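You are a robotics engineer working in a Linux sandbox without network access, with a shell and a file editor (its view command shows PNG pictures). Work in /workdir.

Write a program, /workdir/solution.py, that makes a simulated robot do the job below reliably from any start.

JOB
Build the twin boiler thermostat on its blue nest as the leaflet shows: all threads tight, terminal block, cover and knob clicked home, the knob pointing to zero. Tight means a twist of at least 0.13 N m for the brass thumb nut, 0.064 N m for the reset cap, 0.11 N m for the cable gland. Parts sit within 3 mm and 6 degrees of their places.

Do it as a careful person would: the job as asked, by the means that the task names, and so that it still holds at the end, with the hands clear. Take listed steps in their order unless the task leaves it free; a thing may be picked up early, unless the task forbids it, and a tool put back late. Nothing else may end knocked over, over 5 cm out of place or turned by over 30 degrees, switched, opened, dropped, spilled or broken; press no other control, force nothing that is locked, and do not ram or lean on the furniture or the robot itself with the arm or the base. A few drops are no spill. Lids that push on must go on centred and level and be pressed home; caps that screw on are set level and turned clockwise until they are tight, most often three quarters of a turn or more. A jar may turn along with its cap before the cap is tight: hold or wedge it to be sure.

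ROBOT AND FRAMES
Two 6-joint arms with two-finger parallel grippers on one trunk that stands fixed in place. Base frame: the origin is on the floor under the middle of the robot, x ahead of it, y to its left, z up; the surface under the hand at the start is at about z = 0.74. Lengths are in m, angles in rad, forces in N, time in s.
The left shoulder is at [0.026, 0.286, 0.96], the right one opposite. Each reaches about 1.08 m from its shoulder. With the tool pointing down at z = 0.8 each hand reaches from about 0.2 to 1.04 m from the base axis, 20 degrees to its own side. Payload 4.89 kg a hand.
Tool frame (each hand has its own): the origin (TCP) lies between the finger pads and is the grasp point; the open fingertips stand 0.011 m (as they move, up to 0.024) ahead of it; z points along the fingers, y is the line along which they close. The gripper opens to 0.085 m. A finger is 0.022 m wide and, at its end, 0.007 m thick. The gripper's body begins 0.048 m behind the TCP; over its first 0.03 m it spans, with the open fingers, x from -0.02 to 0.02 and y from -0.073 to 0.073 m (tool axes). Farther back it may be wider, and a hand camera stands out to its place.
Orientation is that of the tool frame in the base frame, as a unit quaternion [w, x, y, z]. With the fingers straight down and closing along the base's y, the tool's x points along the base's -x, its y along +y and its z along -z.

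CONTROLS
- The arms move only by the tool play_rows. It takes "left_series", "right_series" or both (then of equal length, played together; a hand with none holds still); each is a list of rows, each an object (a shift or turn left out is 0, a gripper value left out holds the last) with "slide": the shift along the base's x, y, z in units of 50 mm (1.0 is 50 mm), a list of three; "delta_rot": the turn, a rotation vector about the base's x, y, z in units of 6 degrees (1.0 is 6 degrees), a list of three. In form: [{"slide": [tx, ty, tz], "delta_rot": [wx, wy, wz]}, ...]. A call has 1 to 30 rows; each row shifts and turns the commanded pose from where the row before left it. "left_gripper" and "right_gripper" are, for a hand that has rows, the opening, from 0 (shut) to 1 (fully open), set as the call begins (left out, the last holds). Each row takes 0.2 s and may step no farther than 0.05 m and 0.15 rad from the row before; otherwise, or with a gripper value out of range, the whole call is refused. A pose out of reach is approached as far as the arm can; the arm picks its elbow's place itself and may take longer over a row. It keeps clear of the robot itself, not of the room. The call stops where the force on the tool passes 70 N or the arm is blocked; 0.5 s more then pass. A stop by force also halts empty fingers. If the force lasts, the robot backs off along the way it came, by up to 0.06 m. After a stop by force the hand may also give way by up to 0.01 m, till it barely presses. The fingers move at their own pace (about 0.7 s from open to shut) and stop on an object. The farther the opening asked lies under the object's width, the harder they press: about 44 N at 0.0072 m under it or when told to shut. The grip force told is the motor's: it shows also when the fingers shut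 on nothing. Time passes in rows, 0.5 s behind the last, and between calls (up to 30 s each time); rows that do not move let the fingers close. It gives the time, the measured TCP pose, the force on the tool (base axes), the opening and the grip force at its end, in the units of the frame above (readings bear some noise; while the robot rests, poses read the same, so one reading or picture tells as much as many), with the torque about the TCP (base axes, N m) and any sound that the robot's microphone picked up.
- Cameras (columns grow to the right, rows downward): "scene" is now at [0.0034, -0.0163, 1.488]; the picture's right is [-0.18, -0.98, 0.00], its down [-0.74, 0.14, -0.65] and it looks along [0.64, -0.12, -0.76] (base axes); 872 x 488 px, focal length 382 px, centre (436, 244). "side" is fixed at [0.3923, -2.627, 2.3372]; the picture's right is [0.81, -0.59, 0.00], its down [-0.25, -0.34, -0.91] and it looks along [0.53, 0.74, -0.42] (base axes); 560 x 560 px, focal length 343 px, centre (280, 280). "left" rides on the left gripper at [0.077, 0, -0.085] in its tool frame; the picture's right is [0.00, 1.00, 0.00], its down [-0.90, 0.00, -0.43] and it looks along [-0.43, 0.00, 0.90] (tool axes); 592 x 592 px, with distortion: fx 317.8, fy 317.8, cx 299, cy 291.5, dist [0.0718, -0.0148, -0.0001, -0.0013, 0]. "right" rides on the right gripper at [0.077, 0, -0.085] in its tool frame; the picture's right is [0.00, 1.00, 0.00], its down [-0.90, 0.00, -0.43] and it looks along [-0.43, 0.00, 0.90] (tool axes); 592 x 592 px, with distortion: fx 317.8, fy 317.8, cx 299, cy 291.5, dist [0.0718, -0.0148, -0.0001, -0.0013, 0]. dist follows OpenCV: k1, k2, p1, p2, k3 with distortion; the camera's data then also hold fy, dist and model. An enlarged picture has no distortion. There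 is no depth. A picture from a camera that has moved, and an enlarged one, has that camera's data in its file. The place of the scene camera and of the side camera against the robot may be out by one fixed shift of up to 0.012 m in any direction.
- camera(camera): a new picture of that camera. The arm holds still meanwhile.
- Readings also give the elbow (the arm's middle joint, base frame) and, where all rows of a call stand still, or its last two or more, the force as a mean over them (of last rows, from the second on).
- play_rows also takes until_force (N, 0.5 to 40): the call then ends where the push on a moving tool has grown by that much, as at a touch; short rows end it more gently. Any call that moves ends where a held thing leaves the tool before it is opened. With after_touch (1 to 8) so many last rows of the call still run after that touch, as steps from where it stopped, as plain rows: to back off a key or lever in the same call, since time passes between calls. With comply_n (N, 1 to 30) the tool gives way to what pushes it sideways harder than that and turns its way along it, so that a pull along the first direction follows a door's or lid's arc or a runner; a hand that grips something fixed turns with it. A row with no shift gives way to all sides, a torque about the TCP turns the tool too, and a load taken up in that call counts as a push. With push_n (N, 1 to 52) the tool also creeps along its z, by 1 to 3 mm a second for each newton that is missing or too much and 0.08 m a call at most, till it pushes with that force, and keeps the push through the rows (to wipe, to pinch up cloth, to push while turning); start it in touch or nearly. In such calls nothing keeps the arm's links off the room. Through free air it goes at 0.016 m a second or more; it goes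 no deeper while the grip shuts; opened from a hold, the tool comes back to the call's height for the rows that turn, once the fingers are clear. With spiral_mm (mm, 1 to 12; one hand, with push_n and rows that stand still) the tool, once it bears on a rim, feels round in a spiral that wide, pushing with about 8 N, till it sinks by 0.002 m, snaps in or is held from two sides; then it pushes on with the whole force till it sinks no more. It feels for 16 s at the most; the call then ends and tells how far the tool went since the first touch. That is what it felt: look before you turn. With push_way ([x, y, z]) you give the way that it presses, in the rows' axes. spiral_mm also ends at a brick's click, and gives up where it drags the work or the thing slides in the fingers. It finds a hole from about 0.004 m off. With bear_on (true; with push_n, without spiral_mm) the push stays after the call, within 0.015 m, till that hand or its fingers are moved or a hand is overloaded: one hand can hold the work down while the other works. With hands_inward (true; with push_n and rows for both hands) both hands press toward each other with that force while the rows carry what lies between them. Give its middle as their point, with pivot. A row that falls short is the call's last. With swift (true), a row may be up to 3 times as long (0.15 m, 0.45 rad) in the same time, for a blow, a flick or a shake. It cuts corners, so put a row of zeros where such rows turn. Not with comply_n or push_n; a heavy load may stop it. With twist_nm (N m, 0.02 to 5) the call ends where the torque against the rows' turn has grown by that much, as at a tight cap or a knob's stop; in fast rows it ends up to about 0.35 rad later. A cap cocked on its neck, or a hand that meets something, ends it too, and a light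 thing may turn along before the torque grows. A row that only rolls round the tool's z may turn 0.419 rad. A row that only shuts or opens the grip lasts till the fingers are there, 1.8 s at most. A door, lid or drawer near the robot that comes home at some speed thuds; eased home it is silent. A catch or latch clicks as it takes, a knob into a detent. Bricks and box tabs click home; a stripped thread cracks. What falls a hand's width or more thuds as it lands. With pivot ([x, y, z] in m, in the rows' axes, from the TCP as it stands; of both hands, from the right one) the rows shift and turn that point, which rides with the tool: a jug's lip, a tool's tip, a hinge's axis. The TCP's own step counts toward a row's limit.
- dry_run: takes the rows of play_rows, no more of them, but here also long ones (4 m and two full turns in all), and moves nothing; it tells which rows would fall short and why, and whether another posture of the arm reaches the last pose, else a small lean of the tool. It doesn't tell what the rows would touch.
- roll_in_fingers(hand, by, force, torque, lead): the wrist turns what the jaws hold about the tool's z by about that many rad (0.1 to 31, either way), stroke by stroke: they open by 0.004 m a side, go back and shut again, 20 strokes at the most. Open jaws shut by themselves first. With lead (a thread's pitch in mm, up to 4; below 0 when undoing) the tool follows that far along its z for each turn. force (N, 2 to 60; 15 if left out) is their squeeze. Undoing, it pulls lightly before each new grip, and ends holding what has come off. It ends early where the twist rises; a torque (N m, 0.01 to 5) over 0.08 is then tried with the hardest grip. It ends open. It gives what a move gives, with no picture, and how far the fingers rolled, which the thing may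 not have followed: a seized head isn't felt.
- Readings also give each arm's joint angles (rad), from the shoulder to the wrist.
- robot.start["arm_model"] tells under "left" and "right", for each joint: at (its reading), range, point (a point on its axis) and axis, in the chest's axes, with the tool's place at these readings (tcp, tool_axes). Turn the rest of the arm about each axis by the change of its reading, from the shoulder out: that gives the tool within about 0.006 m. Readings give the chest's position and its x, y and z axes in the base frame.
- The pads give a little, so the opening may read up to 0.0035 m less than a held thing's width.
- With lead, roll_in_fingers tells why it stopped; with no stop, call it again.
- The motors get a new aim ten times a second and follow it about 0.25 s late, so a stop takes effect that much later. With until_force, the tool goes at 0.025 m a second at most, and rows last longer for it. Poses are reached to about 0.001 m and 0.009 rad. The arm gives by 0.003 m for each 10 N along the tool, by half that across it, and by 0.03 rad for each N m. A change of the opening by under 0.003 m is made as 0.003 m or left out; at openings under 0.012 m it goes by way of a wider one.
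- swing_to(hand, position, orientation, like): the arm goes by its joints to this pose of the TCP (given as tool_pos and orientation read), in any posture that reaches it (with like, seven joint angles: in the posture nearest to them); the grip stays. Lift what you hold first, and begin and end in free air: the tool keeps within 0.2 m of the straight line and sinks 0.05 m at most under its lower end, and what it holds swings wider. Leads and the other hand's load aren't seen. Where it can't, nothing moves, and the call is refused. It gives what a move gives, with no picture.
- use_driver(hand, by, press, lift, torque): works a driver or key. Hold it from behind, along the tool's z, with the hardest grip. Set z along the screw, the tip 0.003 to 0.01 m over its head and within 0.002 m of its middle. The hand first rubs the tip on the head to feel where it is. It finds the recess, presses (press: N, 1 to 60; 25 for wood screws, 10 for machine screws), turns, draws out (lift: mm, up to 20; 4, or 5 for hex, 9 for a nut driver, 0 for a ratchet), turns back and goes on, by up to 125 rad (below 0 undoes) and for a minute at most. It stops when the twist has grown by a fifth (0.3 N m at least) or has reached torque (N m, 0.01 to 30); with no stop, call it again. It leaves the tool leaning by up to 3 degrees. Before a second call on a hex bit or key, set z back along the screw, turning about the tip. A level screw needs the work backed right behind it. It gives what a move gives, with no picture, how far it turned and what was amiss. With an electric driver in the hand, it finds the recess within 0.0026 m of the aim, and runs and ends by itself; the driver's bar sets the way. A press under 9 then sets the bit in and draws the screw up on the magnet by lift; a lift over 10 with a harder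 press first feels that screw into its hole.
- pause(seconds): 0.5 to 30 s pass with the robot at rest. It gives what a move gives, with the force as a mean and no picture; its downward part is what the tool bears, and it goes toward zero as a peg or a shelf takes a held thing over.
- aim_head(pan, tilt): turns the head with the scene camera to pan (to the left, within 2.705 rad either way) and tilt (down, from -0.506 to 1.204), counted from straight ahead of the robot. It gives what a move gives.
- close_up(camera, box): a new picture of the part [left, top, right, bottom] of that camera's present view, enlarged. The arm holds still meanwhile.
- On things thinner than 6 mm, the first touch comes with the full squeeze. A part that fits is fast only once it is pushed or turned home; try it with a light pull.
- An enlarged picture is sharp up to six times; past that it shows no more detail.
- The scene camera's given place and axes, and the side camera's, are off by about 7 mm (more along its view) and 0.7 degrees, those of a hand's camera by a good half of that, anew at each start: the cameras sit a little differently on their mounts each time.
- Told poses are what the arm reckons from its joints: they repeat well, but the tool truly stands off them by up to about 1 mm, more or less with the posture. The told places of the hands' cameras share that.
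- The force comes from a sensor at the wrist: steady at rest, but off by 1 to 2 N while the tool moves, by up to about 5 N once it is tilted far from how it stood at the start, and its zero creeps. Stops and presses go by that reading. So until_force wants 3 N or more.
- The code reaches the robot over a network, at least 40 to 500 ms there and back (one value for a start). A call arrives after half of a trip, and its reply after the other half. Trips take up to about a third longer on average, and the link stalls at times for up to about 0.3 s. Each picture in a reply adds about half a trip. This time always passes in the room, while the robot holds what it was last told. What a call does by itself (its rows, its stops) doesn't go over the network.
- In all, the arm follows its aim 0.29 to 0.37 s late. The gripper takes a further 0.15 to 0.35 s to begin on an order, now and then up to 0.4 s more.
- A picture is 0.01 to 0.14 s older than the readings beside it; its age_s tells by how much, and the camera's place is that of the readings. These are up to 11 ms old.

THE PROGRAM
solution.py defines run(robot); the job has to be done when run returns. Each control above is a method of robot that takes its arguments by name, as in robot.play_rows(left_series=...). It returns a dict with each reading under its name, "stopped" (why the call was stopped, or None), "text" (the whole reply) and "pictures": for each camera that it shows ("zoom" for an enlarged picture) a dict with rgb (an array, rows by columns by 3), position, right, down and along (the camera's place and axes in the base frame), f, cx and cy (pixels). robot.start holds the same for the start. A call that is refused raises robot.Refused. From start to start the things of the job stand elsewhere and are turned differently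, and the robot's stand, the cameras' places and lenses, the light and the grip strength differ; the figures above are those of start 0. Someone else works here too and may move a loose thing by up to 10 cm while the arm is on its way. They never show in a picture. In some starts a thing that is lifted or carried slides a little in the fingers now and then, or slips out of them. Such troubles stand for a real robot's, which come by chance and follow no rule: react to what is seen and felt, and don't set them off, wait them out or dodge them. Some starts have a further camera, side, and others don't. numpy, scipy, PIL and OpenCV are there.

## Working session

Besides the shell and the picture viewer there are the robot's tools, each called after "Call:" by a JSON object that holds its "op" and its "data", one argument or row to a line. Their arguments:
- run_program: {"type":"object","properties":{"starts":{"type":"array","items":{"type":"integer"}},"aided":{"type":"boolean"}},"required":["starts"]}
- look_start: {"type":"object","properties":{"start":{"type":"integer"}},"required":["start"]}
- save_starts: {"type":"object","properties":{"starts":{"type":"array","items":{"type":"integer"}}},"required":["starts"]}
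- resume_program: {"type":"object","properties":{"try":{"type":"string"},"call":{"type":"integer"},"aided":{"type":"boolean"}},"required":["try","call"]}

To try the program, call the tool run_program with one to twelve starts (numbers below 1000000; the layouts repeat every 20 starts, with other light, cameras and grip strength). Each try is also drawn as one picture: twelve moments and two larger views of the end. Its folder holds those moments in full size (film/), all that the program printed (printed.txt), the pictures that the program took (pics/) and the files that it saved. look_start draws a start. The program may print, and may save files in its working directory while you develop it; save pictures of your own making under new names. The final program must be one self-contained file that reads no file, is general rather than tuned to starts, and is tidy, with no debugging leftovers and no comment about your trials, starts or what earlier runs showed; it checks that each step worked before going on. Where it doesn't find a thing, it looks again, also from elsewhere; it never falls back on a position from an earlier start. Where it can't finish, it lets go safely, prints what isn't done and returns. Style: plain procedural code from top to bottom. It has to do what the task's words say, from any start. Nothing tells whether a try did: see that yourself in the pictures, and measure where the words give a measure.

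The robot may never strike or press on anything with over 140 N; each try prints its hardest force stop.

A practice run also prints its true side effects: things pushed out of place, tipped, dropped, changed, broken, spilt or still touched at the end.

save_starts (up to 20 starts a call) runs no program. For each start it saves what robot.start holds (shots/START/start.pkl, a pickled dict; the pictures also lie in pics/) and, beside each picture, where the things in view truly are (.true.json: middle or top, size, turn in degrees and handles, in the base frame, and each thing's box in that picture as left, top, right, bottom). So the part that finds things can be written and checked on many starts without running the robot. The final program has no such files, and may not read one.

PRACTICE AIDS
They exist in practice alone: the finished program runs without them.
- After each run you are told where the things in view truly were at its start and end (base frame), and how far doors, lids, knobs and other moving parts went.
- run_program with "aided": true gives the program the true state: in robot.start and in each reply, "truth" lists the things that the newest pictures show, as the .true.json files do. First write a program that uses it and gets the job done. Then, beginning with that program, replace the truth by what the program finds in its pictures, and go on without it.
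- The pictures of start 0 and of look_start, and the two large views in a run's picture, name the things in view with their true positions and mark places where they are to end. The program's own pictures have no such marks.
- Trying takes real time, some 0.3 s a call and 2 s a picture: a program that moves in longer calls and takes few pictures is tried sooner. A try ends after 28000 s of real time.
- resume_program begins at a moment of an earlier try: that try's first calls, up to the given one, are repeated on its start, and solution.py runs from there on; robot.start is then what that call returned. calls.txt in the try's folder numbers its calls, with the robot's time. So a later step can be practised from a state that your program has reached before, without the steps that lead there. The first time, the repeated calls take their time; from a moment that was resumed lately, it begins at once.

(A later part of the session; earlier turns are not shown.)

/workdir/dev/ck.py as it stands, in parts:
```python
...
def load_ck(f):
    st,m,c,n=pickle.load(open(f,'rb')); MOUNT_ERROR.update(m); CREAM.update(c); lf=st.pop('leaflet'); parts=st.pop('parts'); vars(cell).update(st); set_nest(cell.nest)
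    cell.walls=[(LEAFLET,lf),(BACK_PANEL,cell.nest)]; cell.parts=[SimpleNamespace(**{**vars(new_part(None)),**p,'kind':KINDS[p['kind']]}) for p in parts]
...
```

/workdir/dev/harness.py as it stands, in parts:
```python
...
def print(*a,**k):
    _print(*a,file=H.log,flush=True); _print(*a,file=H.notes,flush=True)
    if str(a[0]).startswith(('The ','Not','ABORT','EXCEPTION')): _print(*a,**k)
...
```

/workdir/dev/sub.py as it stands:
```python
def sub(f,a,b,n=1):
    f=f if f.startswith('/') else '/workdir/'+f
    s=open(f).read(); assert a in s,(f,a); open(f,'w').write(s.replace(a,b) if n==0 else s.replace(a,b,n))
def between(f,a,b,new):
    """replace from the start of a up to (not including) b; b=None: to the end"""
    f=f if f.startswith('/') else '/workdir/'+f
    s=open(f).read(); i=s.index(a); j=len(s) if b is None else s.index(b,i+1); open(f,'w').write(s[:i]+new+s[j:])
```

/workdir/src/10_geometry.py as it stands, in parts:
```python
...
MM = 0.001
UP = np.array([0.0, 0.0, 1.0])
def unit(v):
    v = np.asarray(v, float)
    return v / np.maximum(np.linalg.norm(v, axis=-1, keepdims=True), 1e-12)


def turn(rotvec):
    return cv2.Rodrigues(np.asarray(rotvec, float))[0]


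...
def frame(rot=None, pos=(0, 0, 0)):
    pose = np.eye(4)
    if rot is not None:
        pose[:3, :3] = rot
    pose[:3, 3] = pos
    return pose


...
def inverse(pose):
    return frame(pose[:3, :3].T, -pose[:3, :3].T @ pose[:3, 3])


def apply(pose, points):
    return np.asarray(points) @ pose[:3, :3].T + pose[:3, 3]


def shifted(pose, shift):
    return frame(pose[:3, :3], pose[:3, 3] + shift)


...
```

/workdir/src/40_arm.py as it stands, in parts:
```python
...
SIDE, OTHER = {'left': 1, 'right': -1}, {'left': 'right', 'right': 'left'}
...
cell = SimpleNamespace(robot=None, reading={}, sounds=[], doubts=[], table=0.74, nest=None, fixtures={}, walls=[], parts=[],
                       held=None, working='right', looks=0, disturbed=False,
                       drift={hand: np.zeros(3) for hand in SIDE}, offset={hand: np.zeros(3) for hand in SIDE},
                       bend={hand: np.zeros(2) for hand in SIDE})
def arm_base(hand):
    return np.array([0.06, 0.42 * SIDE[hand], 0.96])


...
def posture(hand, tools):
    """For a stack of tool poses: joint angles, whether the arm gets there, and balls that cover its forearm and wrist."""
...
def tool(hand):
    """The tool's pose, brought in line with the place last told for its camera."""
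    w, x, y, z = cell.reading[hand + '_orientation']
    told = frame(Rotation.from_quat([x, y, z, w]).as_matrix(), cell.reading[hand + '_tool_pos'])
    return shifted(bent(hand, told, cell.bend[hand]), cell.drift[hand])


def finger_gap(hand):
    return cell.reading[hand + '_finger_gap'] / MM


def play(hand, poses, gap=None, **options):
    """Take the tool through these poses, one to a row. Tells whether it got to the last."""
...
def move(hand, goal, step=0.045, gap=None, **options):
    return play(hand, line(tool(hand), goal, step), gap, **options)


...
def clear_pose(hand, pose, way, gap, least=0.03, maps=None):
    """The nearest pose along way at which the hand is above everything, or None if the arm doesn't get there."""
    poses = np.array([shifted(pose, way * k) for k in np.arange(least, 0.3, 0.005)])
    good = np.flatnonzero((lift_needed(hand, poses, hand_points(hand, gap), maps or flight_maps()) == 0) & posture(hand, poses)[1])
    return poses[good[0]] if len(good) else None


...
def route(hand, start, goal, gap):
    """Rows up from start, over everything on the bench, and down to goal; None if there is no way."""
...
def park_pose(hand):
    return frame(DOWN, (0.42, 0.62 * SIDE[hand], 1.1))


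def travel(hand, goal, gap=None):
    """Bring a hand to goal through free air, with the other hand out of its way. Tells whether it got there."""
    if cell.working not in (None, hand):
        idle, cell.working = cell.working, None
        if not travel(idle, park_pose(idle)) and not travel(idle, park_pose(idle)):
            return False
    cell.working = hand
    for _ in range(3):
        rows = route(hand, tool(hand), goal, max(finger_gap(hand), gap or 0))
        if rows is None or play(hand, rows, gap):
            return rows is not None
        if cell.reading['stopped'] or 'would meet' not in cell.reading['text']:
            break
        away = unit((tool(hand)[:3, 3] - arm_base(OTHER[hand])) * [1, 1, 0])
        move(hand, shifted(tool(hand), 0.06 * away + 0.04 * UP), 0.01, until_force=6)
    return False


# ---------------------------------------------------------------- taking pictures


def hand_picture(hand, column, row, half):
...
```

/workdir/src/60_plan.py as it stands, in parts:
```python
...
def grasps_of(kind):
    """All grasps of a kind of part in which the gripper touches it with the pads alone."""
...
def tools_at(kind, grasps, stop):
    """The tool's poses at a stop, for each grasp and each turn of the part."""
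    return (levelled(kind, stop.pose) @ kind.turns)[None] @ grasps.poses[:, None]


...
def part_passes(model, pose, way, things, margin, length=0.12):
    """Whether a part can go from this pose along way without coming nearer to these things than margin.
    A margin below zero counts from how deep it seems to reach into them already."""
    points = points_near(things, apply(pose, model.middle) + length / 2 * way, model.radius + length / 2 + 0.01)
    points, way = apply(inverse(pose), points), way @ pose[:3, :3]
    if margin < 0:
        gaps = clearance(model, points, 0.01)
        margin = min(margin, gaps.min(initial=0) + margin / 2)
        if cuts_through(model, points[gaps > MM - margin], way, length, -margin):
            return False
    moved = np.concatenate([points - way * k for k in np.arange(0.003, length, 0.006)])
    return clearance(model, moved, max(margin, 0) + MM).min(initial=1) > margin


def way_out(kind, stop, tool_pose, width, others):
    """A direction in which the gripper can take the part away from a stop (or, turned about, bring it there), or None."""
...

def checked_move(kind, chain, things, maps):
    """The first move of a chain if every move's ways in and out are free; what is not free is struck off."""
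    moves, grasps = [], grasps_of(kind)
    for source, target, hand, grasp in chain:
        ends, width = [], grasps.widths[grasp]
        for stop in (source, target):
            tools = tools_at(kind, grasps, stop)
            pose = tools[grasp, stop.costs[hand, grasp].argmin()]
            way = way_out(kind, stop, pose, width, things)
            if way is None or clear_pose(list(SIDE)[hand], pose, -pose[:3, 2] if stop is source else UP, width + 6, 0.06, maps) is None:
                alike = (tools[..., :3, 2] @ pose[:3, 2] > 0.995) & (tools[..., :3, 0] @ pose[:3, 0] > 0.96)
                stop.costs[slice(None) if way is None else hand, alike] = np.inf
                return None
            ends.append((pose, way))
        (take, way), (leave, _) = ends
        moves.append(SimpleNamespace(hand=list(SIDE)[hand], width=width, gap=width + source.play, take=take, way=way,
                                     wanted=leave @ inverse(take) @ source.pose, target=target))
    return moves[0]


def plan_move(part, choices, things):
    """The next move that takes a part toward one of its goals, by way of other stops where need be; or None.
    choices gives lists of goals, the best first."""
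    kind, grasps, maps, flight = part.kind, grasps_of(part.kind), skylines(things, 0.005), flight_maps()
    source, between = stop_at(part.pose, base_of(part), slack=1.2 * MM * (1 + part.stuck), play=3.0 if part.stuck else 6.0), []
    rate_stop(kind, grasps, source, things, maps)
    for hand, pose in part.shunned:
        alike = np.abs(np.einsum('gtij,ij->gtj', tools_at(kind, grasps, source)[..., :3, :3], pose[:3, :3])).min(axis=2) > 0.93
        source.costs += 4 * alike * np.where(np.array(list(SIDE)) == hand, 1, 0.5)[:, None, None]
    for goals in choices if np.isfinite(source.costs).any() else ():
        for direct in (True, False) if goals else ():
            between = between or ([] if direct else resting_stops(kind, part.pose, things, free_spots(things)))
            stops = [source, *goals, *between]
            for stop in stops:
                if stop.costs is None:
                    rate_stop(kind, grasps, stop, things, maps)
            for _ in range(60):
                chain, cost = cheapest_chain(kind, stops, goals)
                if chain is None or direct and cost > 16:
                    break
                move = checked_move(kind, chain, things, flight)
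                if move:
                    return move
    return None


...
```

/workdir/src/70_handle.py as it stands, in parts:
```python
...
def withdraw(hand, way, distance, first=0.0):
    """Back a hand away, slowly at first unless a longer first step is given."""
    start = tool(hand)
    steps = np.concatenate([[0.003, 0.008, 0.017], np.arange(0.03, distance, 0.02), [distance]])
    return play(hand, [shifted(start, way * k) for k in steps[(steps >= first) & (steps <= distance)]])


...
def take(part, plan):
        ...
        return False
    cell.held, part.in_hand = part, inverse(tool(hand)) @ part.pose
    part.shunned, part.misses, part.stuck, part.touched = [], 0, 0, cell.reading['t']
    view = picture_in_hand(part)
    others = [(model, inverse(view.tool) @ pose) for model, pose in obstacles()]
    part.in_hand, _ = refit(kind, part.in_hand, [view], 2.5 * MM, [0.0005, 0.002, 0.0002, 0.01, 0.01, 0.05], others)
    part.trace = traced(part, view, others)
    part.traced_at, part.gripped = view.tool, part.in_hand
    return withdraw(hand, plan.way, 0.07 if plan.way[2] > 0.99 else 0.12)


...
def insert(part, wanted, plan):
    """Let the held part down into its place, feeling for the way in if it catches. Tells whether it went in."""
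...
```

View /workdir/runs/028_start101/film.png

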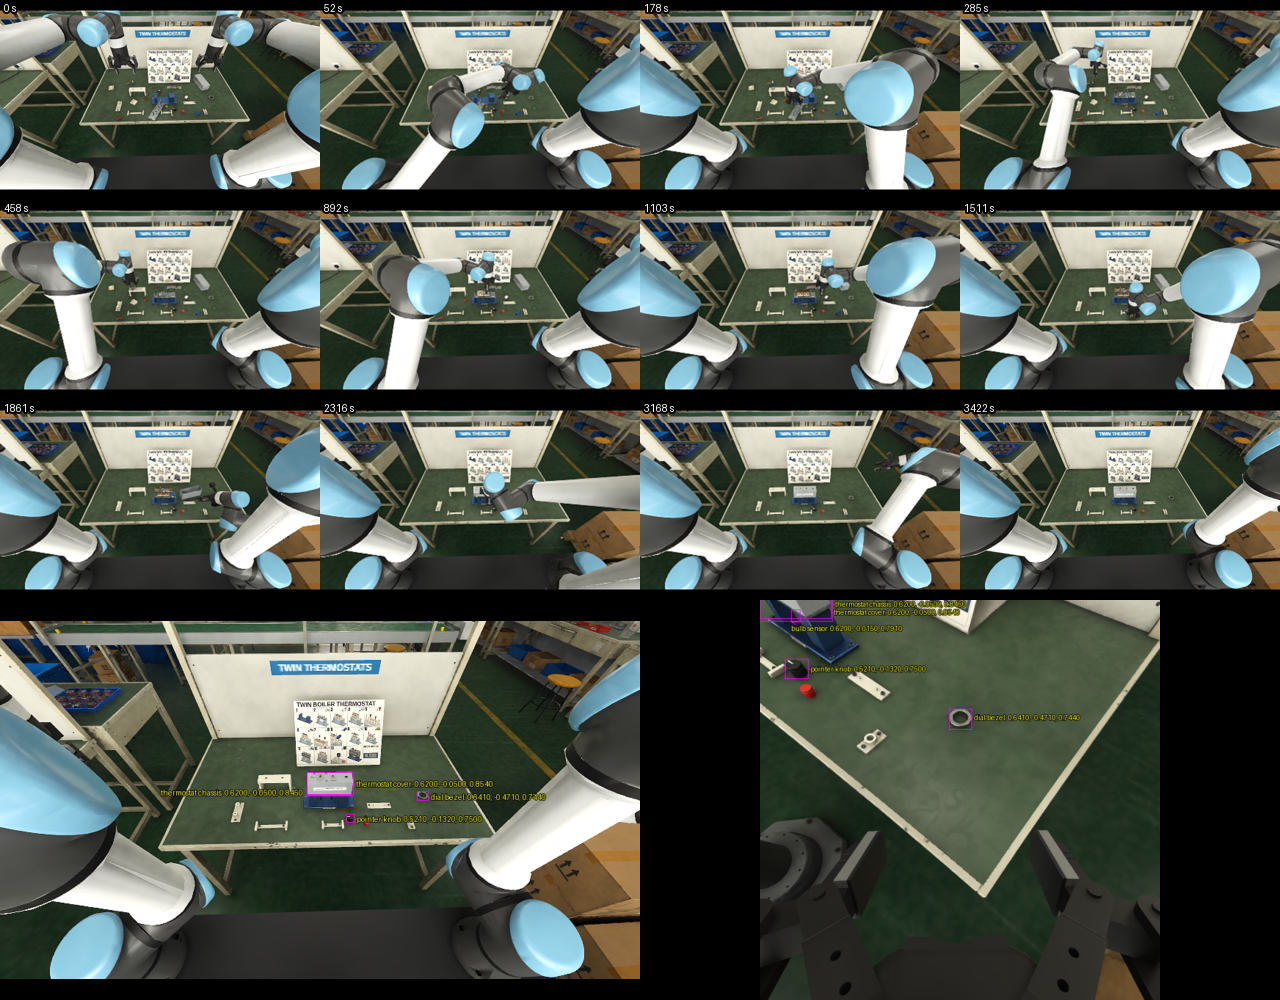

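```bash
cd /workdir; cat dev/sub.py; cat dev/mock.py | head -120; cat dev/mockall.sh; cat dev/world.py | head -40
```

```text
def sub(f,a,b,n=1):
    f=f if f.startswith('/') else '/workdir/'+f
    s=open(f).read(); assert a in s,(f,a); open(f,'w').write(s.replace(a,b) if n==0 else s.replace(a,b,n))
def between(f,a,b,new):
    """replace from the start of a up to (not including) b; b=None: to the end"""
    f=f if f.startswith('/') else '/workdir/'+f
    s=open(f).read(); i=s.index(a); j=len(s) if b is None else s.index(b,i+1); open(f,'w').write(s[:i]+new+s[j:])
"""logic smoke test: kinematic fake robot, vision stubbed, random failures"""
exec(open('/workdir/dev/env.py').read())
import random,collections
L=int(sys.argv[1]); P=float(sys.argv[2]); random.seed(int(sys.argv[3]) if len(sys.argv)>3 else 0)
bad=lambda k=1:random.random()<P*k
class R:
    class Refused(Exception): pass
    def __init__(s):
        s.start=pickle.load(open(f'/workdir/shots/{L}/start.pkl','rb')); s.t=0; s.n=0; s.turned=0
        s.T={h:frame(Rotation.from_quat(np.roll(s.start[h+'_orientation'],-1)).as_matrix(),s.start[h+'_tool_pos']) for h in SIDE}; s.gap={h:.085 for h in SIDE}
    def rep(s,stopped=None,tq=0,**k):
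        s.n+=1; r=dict(stopped=stopped,t=s.t,pictures={},**k)
        for h in SIDE: r.update({h+'_tool_pos':s.T[h][:3,3].tolist(),h+'_orientation':np.roll(Rotation.from_matrix(s.T[h][:3,:3]).as_quat(),1).tolist(),h+'_finger_gap':s.gap[h],h+'_ft_force':[0,0,0],h+'_wrist_torque':[0,0,tq]})
        return r
    def play_rows(s,**a):
        h='left' if 'left_series' in a else 'right'; rows=a[h+'_series']; assert 1<=len(rows)<=30; st=None; s.t+=.7+.2*len(rows); json.dumps(a)
        if h+'_gripper' in a:
            g=a[h+'_gripper']*.085; p=cell.held or s.part
            s.gap[h]=g if p is None or g>p.width*MM else 0 if s.gap[h]==0 or bad(.3) and not cell.held else p.width*MM
        for r in rows:
            d=np.array(r['slide'])*.05; w=np.radians(6*np.array(r['delta_rot'])); roll=np.linalg.norm(np.cross(w,s.T[h][:3,2]))<1e-3 and np.linalg.norm(d)<1e-6
            assert np.linalg.norm(d)<=.05 and np.linalg.norm(w)<=(.419 if roll else .15),(d,w)
            s.T[h]=frame(turn(w)@s.T[h][:3,:3],s.T[h][:3,3]+d)
            if 'twist_nm' in a:
                s.turned+=np.linalg.norm(w)
                if s.turned>THREADS[cell.held.kind.name][0]*6.28 or bad(.02): st='twist'; break
        if cell.held is None: s.turned=0
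        if 'until_force' in a and sys._getframe(5).f_code.co_name in('insert','press_on'):
            s.T[h][2,3]+=.007+(.008 if bad(2) else 0); st='force'
        elif 'until_force' in a and bad(.2): st='force'
        if cell.held and 'until_force' not in a and len(rows)>4 and 'twist_nm' not in a and bad(.1): s.gap[h]=0; st='left the tool'; print('   DROP')
        if 'spiral_mm' in a and bad(5): s.T[h][2,3]-=.008
        return s.rep(st,.2 if cell.held and s.gap[h]<(cell.held.width+1)*MM and (s.turned>THREADS.get(cell.held.kind.name,(99,))[0]*6.28 or bad(.1)) else 0,**({'heard':'snap'} if 'push_n' in a and not bad(4) else {}))
    def roll_in_fingers(s,**a): json.dumps(a); assert abs(a['by'])<=31; print('   undo',a); s.turned=0; return s.rep()
    def close_up(s,camera,box):
        s.t+=.3; E=s.T[camera]@CAMERA_MOUNT; json.dumps(box); assert min(box)>=0 and max(box)<=592
        r=s.rep(); r['pictures']={'zoom':dict(rgb=np.zeros((8,8,3),np.uint8),position=E[:3,3],right=E[:3,0],down=E[:3,1],along=E[:3,2],f=600,cx=4,cy=4)}; return r
robot=R(); robot.part=None
if os.path.exists(f'/workdir/keep/survey/state{L}.pkl'):
    _d=pickle.load(open(f'/workdir/keep/survey/state{L}.pkl','rb')); lf,found,N=_d['leaflet'],_d['parts'],_d['nest']; cal={h:(0,N) for h in SIDE}
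else: cal=pickle.load(open(f'/workdir/keep/survey/cal{L}.pkl','rb')); lf,found=pickle.load(open(f'/workdir/keep/survey/found{L}.pkl','rb'))
calibrate=lambda h,v:(print('cal',h,len(v)) or cal[h][1],np.zeros(2),.7); balance=lambda h,v:0; find_leaflet=lambda v:lf; find_nest=lambda v:cal['right'][1]
fit_pose_real=fit_pose
def refit(kind,pose,views,*a): return pose,(.2 if bad(.5) else .8)
shifted_on_nest=lambda w,s,v,o:(setattr(w,"pose",s@at(2,10,0,.14)) or print("    check") or bad(6),.6); best_alike=lambda k,p,*a:p; colour_score=lambda *a:1; in_sight=lambda *a:not bad(); traced=lambda *a:None; nudged=lambda p,v:p.pose; views_of=lambda *a:[]
def look_in_hand(p):
    if bad(): p.in_hand=at(z=2.5)@p.in_hand
    return holding(p) and not bad(.3)
_fg=fit_group
def fit_group(things,*a): return _fg(things,*a) if not cell.parts else (np.eye(4),.8)
def search(kind,views,low,high,known,anyhow=False):
    if len(views)<2: print('   FEW VIEWS',len(views),low,high)
    for n,p in found:
        if n==kind.name and overlap(kind.model,p,known)<.003 and not any(np.allclose(p[:2,3],q[:2,3],atol=.003) for m,q in known if m is kind.model):
            return SimpleNamespace(pose=p,edges=.7,score=1) if not bad() else None
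_take=take
def take(part,plan):
    robot.part=part; r=_take(part,plan); print(f'[{robot.n} t{robot.t:.0f} r{time.time()-t0:.0f}]',part.kind.name,plan.hand,'->',plan.target.base,'ok' if r else 'TAKE FAILED',flush=True); return r
for _n in('push_clear','set_aside','look_for','press_on','move_away','pictures_around','bench_pictures'):
    def _w(f,n):
        def g(*a): r=f(*a); print('   ',n,a[0].kind.name if a and hasattr(a[0],'kind') else '',len(r) if isinstance(r,list) else ''); return r
        return g
    globals()[_n]=_w(globals()[_n],_n)
_rt=route
def route(*a):
    r=_rt(*a)
    if r is None: print('    noroute',a[0],posture(a[0],np.array(a[1:3]))[0].round(2).tolist())
    return r
_nm=next_move
def next_move(parts,seat):
    r=_nm(parts,seat)
    if r[1] is None or r[0].kind is not parts[0].kind:
        f=f'/tmp/noplan{L}_{robot.n}.pkl'; print('    dump',f)
        pickle.dump(dict(parts=[{**{k:v for k,v in vars(p).items() if k!='trace'},'kind':p.kind.name} for p in cell.parts],leaflet=cell.walls[0][1],index=[p is parts[0] for p in cell.parts].index(True),nest=cell.nest),open(f,'wb'))
    return r
t0=time.time(); run(robot)
import resource; print('rss',resource.getrusage(0).ru_maxrss//1024)
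#!/bin/bash
# mockall.sh P seed layouts...
cd /workdir; export OMP_NUM_THREADS=1 OPENBLAS_NUM_THREADS=1; P=$1; S=$2; shift; shift
printf '%s\n' "$@" | xargs -P2 -I{} sh -c "timeout 500 python3 dev/mock.py {} $P $S > /tmp/mk{}.txt 2>&1"
for L in "$@"; do echo "== $L: $(grep -c ' ok' /tmp/mk$L.txt) $(grep -v ' ok' /tmp/mk$L.txt | grep -v -e '^cal' -e bench_pic -e pictures_around| tr -s ' ' | tr '\n' ';' | cut -c1-600) || $(grep 'None ok' /tmp/mk$L.txt | awk '{print $4}' | tr '\n' ' ') $(grep ' ok' /tmp/mk$L.txt | tail -1)"; done
exec(open('/workdir/dev/env.py').read())
def world(L):
    cal=pickle.load(open(f'/workdir/keep/survey/cal{L}.pkl','rb')); N=cal['right'][1].copy(); N[:3,3]=(N[:3,3]+cal['left'][1][:3,3])/2; set_nest(N); cell.table=N[2,3]
    lf,found=pickle.load(open(f'/workdir/keep/survey/found{L}.pkl','rb'))
    cell.walls=[(LEAFLET,lf),(BACK_PANEL,N)]; cell.parts=[new_part(KINDS[n]) for n,p in found]
    for q,(n,p) in zip(cell.parts,found): q.pose=p
def where(kind,pose):
    q=inverse(cell.nest)@pose; return f"{(apply(q,kind.model.middle)*1000).round(0)} up{q[2,:3].round(2)} z{q[:3,2].round(2)}"
def tl(T): return f"{np.degrees(np.arccos(min(1,-T[2,2]))):.0f}{'^' if T[2,0]>.1 else 'v' if T[2,0]<-.1 else ''}"
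```

```bash
cd /workdir; cat > /tmp/e1.py <<'EOF'
import sys; sys.path.insert(0,'/workdir/dev')
from sub import *
between('src/40_arm.py','def travel(hand, goal, gap=None):','\n\n# ---------------------------------------------------------------- taking pictures','''def draw_in(hand):
    """Feel a short way up and toward the shoulder, leaning the tool so that the wrist comes nearer still."""
    start = tool(hand)
    home = unit((arm_base(hand) - start[:3, 3]) * [1, 1, 0])
    swing = turn(np.clip(0.4 + start[:3, 2] @ home, 0, 0.25) * np.cross(UP, home))
    move(hand, frame(swing @ start[:3, :3], start[:3, 3] + 0.035 * (home + UP)), 0.01, until_force=6)


def travel(hand, goal, gap=None):
    """Bring a hand to goal through free air, with the other hand out of its way. Tells whether it got there."""
    if cell.working not in (None, hand):
        idle, cell.working = cell.working, None
        if not travel(idle, park_pose(idle)) and not travel(idle, park_pose(idle)):
            cell.working = idle
            return False
    cell.working, opening = hand, max(finger_gap(hand), gap or 0)
    for _ in range(4):
        rows = route(hand, tool(hand), goal, opening)
        if rows is None and route(hand, tool(hand), park_pose(hand), opening) is None:
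            draw_in(hand)
        elif rows is None or play(hand, rows, gap):
            return rows is not None
        elif not cell.reading['stopped'] and 'would meet' in cell.reading['text']:
            away = unit((tool(hand)[:3, 3] - arm_base(OTHER[hand])) * [1, 1, 0])
            move(hand, shifted(tool(hand), 0.06 * away + 0.04 * UP), 0.01, until_force=6)
        else:
            break
    return False
''')
sub('src/40_arm.py','''            cell.working = idle
            return False
    cell.working, opening''','''            return False
    cell.working, opening''')
between('src/60_plan.py','def checked_move(','\n\ndef plan_move','''def lift_along(way):
    """How far a part is drawn out of its place along way."""
    return 0.07 if way[2] > 0.99 else 0.12


def checked_move(kind, chain, things, maps):
    """The first move of a chain if every move's ways in and out are free; what is not free is struck off."""
    moves, grasps = [], grasps_of(kind)
    for source, target, index, grasp in chain:
        ends, hand, width = [], list(SIDE)[index], grasps.widths[grasp]
        for stop in (source, target):
            tools = tools_at(kind, grasps, stop)
            pose = tools[grasp, stop.costs[index, grasp].argmin()]
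            way = way_out(kind, stop, pose, width, things)
            if way is None or clear_pose(hand, shifted(pose, lift_along(way) * way), UP, width + 6, 0, maps) is None \\
                    or stop is source and clear_pose(hand, pose, -pose[:3, 2], width + 6, 0.06, maps) is None:
                alike = (tools[..., :3, 2] @ pose[:3, 2] > 0.995) & (tools[..., :3, 0] @ pose[:3, 0] > 0.96)
                stop.costs[slice(None) if way is None else index, alike] = np.inf
                return None
            ends.append((pose, way))
        (take, way), (leave, _) = ends
        moves.append(SimpleNamespace(hand=hand, width=width, gap=width + source.play, take=take, way=way,
                                     wanted=leave @ inverse(take) @ source.pose, target=target))
    return moves[0]
''')
sub('src/70_handle.py','withdraw(hand, plan.way, 0.07 if plan.way[2] > 0.99 else 0.12)','withdraw(hand, plan.way, lift_along(plan.way))')
EOF
python3 /tmp/e1.py; export OMP_NUM_THREADS=1 OPENBLAS_NUM_THREADS=1; grep CHECKPOINT runs/028_start97/log.txt | sed -n '/call 41/p;/call 39/p' | head; grep CHECKPOINT runs/028_start98/log.txt | sed -n '/call 3[68]/p' | head
cat > /tmp/t1.py <<'EOF'
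exec(open('/workdir/dev/ck.py').read().split("if __name__")[0])
import re
for ck,q,p in (('98_845',[0.291,0.773,-0.563,-0.043],(-478.76,119.6,167.26)),):
    f=glob.glob('/workdir/keep/ck/98_8[34]*.pkl')[0]; load_ck(f)
    T=frame(Rotation.from_quat(np.roll(q,-1)).as_matrix(),apply(cell.nest,np.array(p)*MM))
    for i in range(3):
        print(posture('left',T[None])[0], route('left',T,park_pose('left'),50) is not None)
        start=T; hand='left'
        home = unit((arm_base(hand) - start[:3, 3]) * [1, 1, 0])
        swing = turn(np.clip(0.4 + start[:3, 2] @ home, 0, 0.25) * np.cross(UP, home))
        T=frame(swing @ start[:3, :3], start[:3, 3] + 0.035 * (home + UP))
EOF
python3 /tmp/t1.py; python3 dev/ck.py $(ls keep/ck/97_99[67]*.pkl)
```

```text
CHECKPOINT call 391 t 944.00
CHECKPOINT call 413 t 996.90
CHECKPOINT call 360 t 791.40
CHECKPOINT call 380 t 844.80
[[ 0.328  1.325  0.     0.545 -0.256 -1.483]] False
[[ 0.355  0.812  0.912  0.319 -0.304 -1.429]] True
[[ 0.391  0.553  1.302  0.097 -0.368 -1.376]] True
keep/ck/97_996.90.pkl nest [ 0.72 -0.05  0.74]
[[-10.0, 150.0], [-220.0, -30.0], [210.0, -130.0], [-140.0, 180.0], [380.0, 220.0], [120.0, 170.0], [-170.0, -40.0], [-70.0, -130.0]]
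   blade [-305.   20.    4.] up[-0. -0.  1.] z[ 0. -0.  1.] left w17 0 way1.00 -> [-220.  -30.    4.] up[0. 0. 1.] z[0. 0. 1.] 13s
   none [-240.  110.   11.] up[ 0.97 -0.04  0.22] z[-0.09  0.97  0.22]
   none [-240.  110.   11.] up[ 0.97 -0.04  0.22] z[-0.09  0.97  0.22]
   sensor [-240.  110.   11.] up[ 0.97 -0.04  0.22] z[-0.09  0.97  0.22] left w36 2 way1.00 -> [-460.  220.   12.] up[0.97 0.   0.23] z[-0.69 -0.69  0.23] 5s
   sensor [-460.  220.   12.] up[ 0.97 -0.04  0.23] z[-0.69 -0.69  0.23] left w36 47v way1.00 -> rack 5s
   sensor [-270.   80.   44.] up[-0. -0.  1.] z[0. 0. 1.] left w36 0 way1.00 -> SEAT 1s
```

```bash
cd /workdir
for d in runs/024_* runs/026_* runs/028_*; do f=$d/log.txt; echo "== $d $(grep -c 'held thing left' $f) natdrops; $(grep -c 'PRACTICE DROP' $f) practice; end $(grep -E '^\[.*end rss' $f | cut -c1-30)"; grep -E "TAKE FAILED|NO PLAN|insert .* False|stayed .* False|in hand .* False|PRESS ON|PUSH|CAME OFF|screw .* False|Not sure|moved True|EXCEPTION" $f | sed -E 's/\[[0-9]+ t[0-9]+ r[0-9]+\]//' | awk '{print $1,$2,$3,($1=="TAKE"?$4:"")}' | sort | uniq -c | tr -s ' ' | tr '\n' ';' | cut -c1-500; echo; done
```

```text
== runs/024_start79 1 natdrops; 0 practice; end [725 t1531 r2262] end rss 252
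 1 TAKE FAILED sensor held;

== runs/024_start80 0 natdrops; 0 practice; end [785 t1356 r2179] end rss 254

== runs/024_start81 5 natdrops; 0 practice; end [975 t2152 r2986] end rss 264
 1 PRESS ON knob ; 1 TAKE FAILED bezel lost; 1 TAKE FAILED deck held;

== runs/024_start82 2 natdrops; 0 practice; end [777 t1487 r2289] end rss 258
 1 TAKE FAILED cap lost;

== runs/024_start83 0 natdrops; 0 practice; end [803 t1601 r2340] end rss 268
 1 PRESS ON terminal ; 1 TAKE FAILED bridge lost; 1 TAKE FAILED pin lost;

== runs/024_start84 0 natdrops; 0 practice; end [738 t1407 r2138] end rss 255
 1 TAKE FAILED cover replan;

== runs/024_start85 3 natdrops; 0 practice; end [757 t1325 r2128] end rss 259
 1 PRESS ON terminal ; 1 TAKE FAILED bridge held;

== runs/024_start86 10 natdrops; 0 practice; end [949 t1471 r1855] end rss 276
 2 TAKE FAILED bridge held; 2 TAKE FAILED deck held;

== runs/026_start87 0 natdrops; 0 practice; end [753 t1580 r2284] end rss 252
 1 PRESS ON terminal ; 1 TAKE FAILED blade lost;

== runs/026_start88 2 natdrops; 0 practice; end [886 t1481 r2276] end rss 253
 1 TAKE FAILED sensor held; 1 TAKE FAILED spring held; 1 TAKE FAILED spring lost;

== runs/026_start89 0 natdrops; 0 practice; end [845 t1469 r2223] end rss 314

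== runs/026_start90 5 natdrops; 0 practice; end [827 t1603 r2341] end rss 308
 1 TAKE FAILED cover held;

== runs/026_start91 1 natdrops; 3 practice; end [904 t1694 r2446] end rss 326
 1 PRESS ON knob ; 1 TAKE FAILED bezel held; 1 TAKE FAILED bridge lost;

== runs/026_start92 0 natdrops; 3 practice; end [1141 t2061 r2516] end rss 282
 1 TAKE FAILED cover replan; 2 TAKE FAILED sensor replan;

== runs/026_start93 7 natdrops; 8 practice; end [1121 t2118 r2831] end rss 329
 1 TAKE FAILED blade held; 1 TAKE FAILED bridge held; 1 TAKE FAILED nut held; 1 TAKE FAILED sensor held; 1 in hand cover ;

== runs/026_start94 2 natdrops; 3 practice; end [1237 t2558 r3105] end rss 352
 1 NO PLAN blade ; 1 TAKE FAILED blade replan; 5 TAKE FAILED cover lost; 1 TAKE FAILED cover replan;

== runs/028_start100 0 natdrops; 5 practice; end [1381 t3161 r4037] end rss 422
 1 TAKE FAILED pin lost;

== runs/028_start101 0 natdrops; 7 practice; end [1363 t3421 r3982] end rss 354
 1 NO PLAN cover ; 1 NO PLAN gland ; 3 TAKE FAILED gland lost; 1 TAKE FAILED nut held; 1 TAKE FAILED pin lost;

== runs/028_start102 0 natdrops; 7 practice; end [1255 t2665 r3488] end rss 260
 3 TAKE FAILED pin lost; 1 TAKE FAILED pin replan; 2 insert pin False ;

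== runs/028_start95 0 natdrops; 0 practice; end [752 t1386 r2168] end rss 265

== runs/028_start96 0 natdrops; 0 practice; end [799 t1674 r2639] end rss 259
 1 TAKE FAILED sensor replan;

== runs/028_start97 2 natdrops; 2 practice; end [425 t1032 r1401] end rss 405
 4 NO PLAN sensor ; 1 PUSH sensor [-180. ; 2 TAKE FAILED sensor held;

== runs/028_start98 2 natdrops; 3 practice; end [395 t883 r1265] end rss 259

== runs/028_start99 0 natdrops; 4 practice; end [1462 t3315 r3982] end rss 422
 1 TAKE FAILED blade lost; 1 TAKE FAILED cover replan; 1 TAKE FAILED sensor held;
```

```bash
cd /workdir; grep -n "pin" runs/028_start102/notes.txt | cut -c1-170 | head -60; echo; grep -v "search\|travel failed" runs/028_start97/notes.txt | sed -n 4,50p | cut -c1-190
```

```text
20:      search pin 1s None
21:      search pin 1s None
22:      stock: pin was [-178.  -46.   10.] up[0. 0. 1.] now False
28:    [168 t377 r629] LOOK FOR pin [-178.  -46.   10.] up[0. 0. 1.] 
29:      search pin 1s None
30:      search pin anyhow 3s e0.69 c0.93 [-180.  -85.   11.] up[ 0.01 -0.   -1.  ]
69:  [435 t991 r1283] pin [-384. -139.   10.] up[0. 0. 1.] left w12 z15.3 0>0 way1.0 to SEAT 1s
70:      insert pin True h[-0.51] off[0.41 0.45] calls1
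71:  [456 t1025 r1324] pin [-180.  -85.   10.] up[ 0. -0. -1.] left w5 z10.1 30>60 way1.0 to [-450.   90.    6.] up[1. 0. 0.] 5s
72:  [475 t1062 r1359] pin [-451.   92.    6.] up[ 1.   -0.09 -0.  ] left w12 z10.5 15>1 way1.0 to [-450.   90.    5.] up[0.96 0.   0.28] 5s
73:  [494 t1098 r1396] pin [-447.   87.    5.] up[ 0.96 -0.08  0.27] left w12 z12.9 44>30 way1.0 to pin cups 5s
74:    [503 t1119 r1410] TAKE FAILED pin lost
75:    [503 t1119 r1410] LOOK FOR pin [-448.   82.    5.] up[ 0.96 -0.08  0.28] 
76:      search pin 1s None
77:      search pin anyhow 2s e0.67 c0.95 [-448.   93.    6.] up[ 1.   -0.03 -0.  ]
79:  [511 t1136 r1431] pin [-448.   93.    6.] up[ 1.   -0.03  0.  ] left w12 z10.5 15>1 way1.0 to [-450.   90.    5.] up[0.96 0.   0.28] 4s
80:  [530 t1174 r1470] pin [-450.   88.    5.] up[ 0.96 -0.03  0.26] left w12 z12.9 45>30 way1.0 to pin cups 4s
81:      insert pin False h[12.63, 1.83] off[3.89 5.84] calls2
82:      in hand pin True scores [] pads[-0.28  0.11  0.36] r[ 0.   -0.73  0.02] n406 gap11.5
83:      insert pin False h[10.52, 1.22] off[2.57 6.47] calls2
84:    [561 t1235 r1536] PUT FAILED pin held
85:    [561 t1235 r1536] SET ASIDE pin gap11.3
86:  [572 t1252 r1557] pin [-433.   87.   10.] up[ 0. -0.  1.] left w12 z15.3 0>0 way1.0 to SEAT 1s
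87:    [574 t1256 r1561] TAKE FAILED pin replan
88:  [574 t1256 r1562] pin [-429.   82.   10.] up[ 0. -0.  1.] left w12 z15.3 0>0 way1.0 to SEAT 1s
89:    [581 t1267 r1570] TAKE FAILED pin lost
90:    [581 t1267 r1570] LOOK FOR pin [-429.   81.   10.] up[ 0. -0.  1.] 
91:      search pin 1s None
92:      search pin anyhow 3s e0.72 c0.95 [-430.   86.   11.] up[-0.01  0.   -1.  ]
94:  [589 t1285 r1593] pin [-430.   86.   10.] up[ 0. -0. -1.] left w5 z10.1 30>60 way1.0 to [-450.   90.    6.] up[1. 0. 0.] 6s
95:    [599 t1315 r1615] PRACTICE DROP pin [-448.   89.   82.] up[-0.55  0.83 -0.1 ]
97:    [601 t1318 r1618] PUT FAILED pin held
98:    [601 t1318 r1618] SET ASIDE pin gap0.0
99:    [604 t1323 r1621] LOOK FOR pin [-448.   89.   82.] up[-0.55  0.83 -0.1 ] tumbled
100:      search pin 1s None
101:      search pin anyhow 2s e0.71 c0.95 [-367.   65.    6.] up[ 0.98 -0.19 -0.02]
103:  [610 t1335 r1639] pin [-367.   65.    6.] up[ 0.98 -0.19 -0.  ] left w12 z13.6 60>30 way1.0 to pin cups 5s
104:    [621 t1366 r1662] PRACTICE DROP pin [-373.   30.   81.] up[0.87 0.16 0.46]
106:    [623 t1370 r1666] PUT FAILED pin held
107:    [623 t1370 r1666] SET ASIDE pin gap0.0
108:    [626 t1375 r1670] LOOK FOR pin [-373.   31.   81.] up[0.87 0.16 0.46] tumbled
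109:      search pin 1s None
110:      search pin anyhow 3s e0.64 c0.95 [-332.   46.    6.] up[ 0.94  0.34 -0.  ]
112:  [634 t1392 r1695] pin [-332.   46.    6.] up[ 0.94  0.34 -0.  ] left w12 z23.4 15>31 way1.0 to [-450.   90.    5.] up[0.96 0.   0.28] 6s
113:  [653 t1436 r1737] pin [-453.   92.    5.] up[0.91 0.33 0.24] left w12 z12.9 46>30 way1.0 to pin cups 5s
114:    [662 t1460 r1756] TAKE FAILED pin lost
115:    [662 t1460 r1756] LOOK FOR pin [-456.   89.    5.] up[0.91 0.33 0.24] tumbled
116:      search pin 1s None
117:      search pin anyhow 2s e0.66 c0.94 [-452.   97.    6.] up[ 0.88 -0.47 -0.02]
119:  [668 t1478 r1780] pin [-452.   97.    6.] up[ 0.88 -0.47 -0.  ] left w12 z13.6 60>30 way1.0 to pin cups 6s
120:  [690 t1530 r1831] pin [-385.  -23.   22.] up[-0.01  0.01  1.  ] left w12 z16.3 1>0 way1.0 to SEAT 1s
121:      insert pin True h[-1.5] off[-0.31 -0.1 ] calls1

  [53 t98 r345] chassis [-208.   -2.   41.] up[ 0.05 -0.13  0.99] right w42 z7.4 12>7 way0.7 to SEAT 5s
    [65 t148 r386] PRACTICE DROP chassis [ -0.  91. 135.] up[-0.    0.01  1.  ]
    [67 t153 r388] PUT FAILED chassis held
    [67 t153 r388] SET ASIDE chassis gap0.0
    [70 t157 r391] LOOK FOR chassis [ -0.  91. 135.] up[-0.    0.01  1.  ] tumbled
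    [75 t173 r418] -> [-2. 84. 33.] up[-0.  0.  1.]
  [75 t173 r419] chassis [-2. 84. 33.] up[-0.  0.  1.] right w42 z6.5 0>0 way1.0 to SEAT 1s
      insert chassis True h[0.2] off[-0.06 -0.23] calls1
    [105 t230 r475] CHECK moved False in place 0.58 d[ 0.16  0.09 -0.43] r[ 0.05 -0.06  0.1 ] 4 views 1s
  [105 t230 r481] sensor [-405.   74.   11.] up[0.97 0.12 0.21] left w36 z73.3 18>60 way1.0 to rack 6s
  [127 t272 r521] sensor [-271.   80.   44.] up[ 0. -0.  1.] left w36 z67.1 0>0 way1.0 to SEAT 1s
      insert sensor True h[0.43] off[-0.56 -0.38] calls1
  [148 t305 r564] sensor [-193.  134.   11.] up[ 0.97 -0.01  0.24] left w36 z67.4 1>1 way1.0 to [-460.  130.   12.] up[0.97 0.   0.23] 7s
    [157 t323 r579] PRACTICE DROP sensor [-195.  133.   28.] up[ 0.98 -0.01  0.22]
    [159 t326 r582] TAKE FAILED sensor held
    [159 t326 r582] SET ASIDE sensor gap0.0
    [162 t331 r586] LOOK FOR sensor [-195.  133.   28.] up[ 0.98 -0.01  0.22] tumbled
    [255 t580 r845] -> [-180.  104.   11.] up[ 0.98 -0.    0.22]
  [255 t580 r850] NO PLAN sensor [-180.  104.   11.] up[ 0.98 -0.    0.22] 5s
  [255 t580 r863] bridge [-44. 150.  19.] up[0. 0. 1.] right w31 z2.8 0>0 way1.0 to [380.  30.  18.] up[0. 0. 1.] 13s
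  [274 t630 r911] NO PLAN sensor [-180.  104.   11.] up[ 0.98 -0.    0.22] 5s
  [274 t630 r913] nut [-174.   23.    5.] up[0. 0. 1.] left w20 z3.7 0>0 way1.0 to [-460.  130.    5.] up[0. 0. 1.] 1s
  [294 t668 r954] NO PLAN sensor [-180.  104.   11.] up[ 0.98 -0.    0.22] 9s
    [294 t668 r954] LOOK FOR sensor [-180.  104.   11.] up[ 0.98 -0.    0.22] tumbled
    [300 t690 r978] -> [-180.  104.   11.] up[0.97 0.13 0.22]
  [300 t690 r988] NO PLAN sensor [-180.  104.   11.] up[0.97 0.13 0.22] 10s
  [300 t690 r997] PUSH sensor [-180.  104.   11.] up[0.97 0.13 0.22] ('left', array([-0.24, -0.24, -0.94]), array([-44.,  18.,   0.]))
    [305 t730 r1017] LOOK FOR sensor [-224.  122.   11.] up[0.97 0.13 0.22] tumbled
    [391 t944 r1236] -> [-192.  107.   11.] up[ 0.98 -0.01  0.22]
  [391 t944 r1242] sensor [-192.  107.   11.] up[ 0.98 -0.01  0.22] left w36 z73.3 22>60 way1.0 to rack 6s
    [402 t975 r1266] PUT FAILED sensor held
    [402 t975 r1266] SET ASIDE sensor gap0.0
    [405 t980 r1270] LOOK FOR sensor [-235.   88.  117.] up[0.67 0.43 0.61] tumbled
    [413 t997 r1293] -> [-240.  110.   11.] up[ 0.97 -0.04  0.22]
  [413 t997 r1299] sensor [-240.  110.   11.] up[ 0.97 -0.04  0.22] left w36 z60.6 22>17 way0.7 to [-220.  190.   12.] up[0.97 0.   0.23] 6s
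    [422 t1026 r1319] TAKE FAILED sensor held
    [422 t1026 r1319] SET ASIDE sensor gap35.6
    [423 t1028 r1321] PUT FAILED sensor held
    [425 t1032 r1324] LOOK FOR sensor [-279.  149.   67.] up[ 0.97 -0.04  0.23] tumbled
    [425 t1032 r1338] -> False
    [425 t1032 r1338] LOOK FOR sensor False tumbled
    [425 t1032 r1347] -> False
    [425 t1032 r1347] LOOK FOR sensor False tumbled
    [425 t1032 r1358] -> False
    [425 t1032 r1358] LOOK FOR sensor False tumbled
    [425 t1032 r1370] -> False
    [425 t1032 r1370] LOOK FOR sensor False tumbled
```

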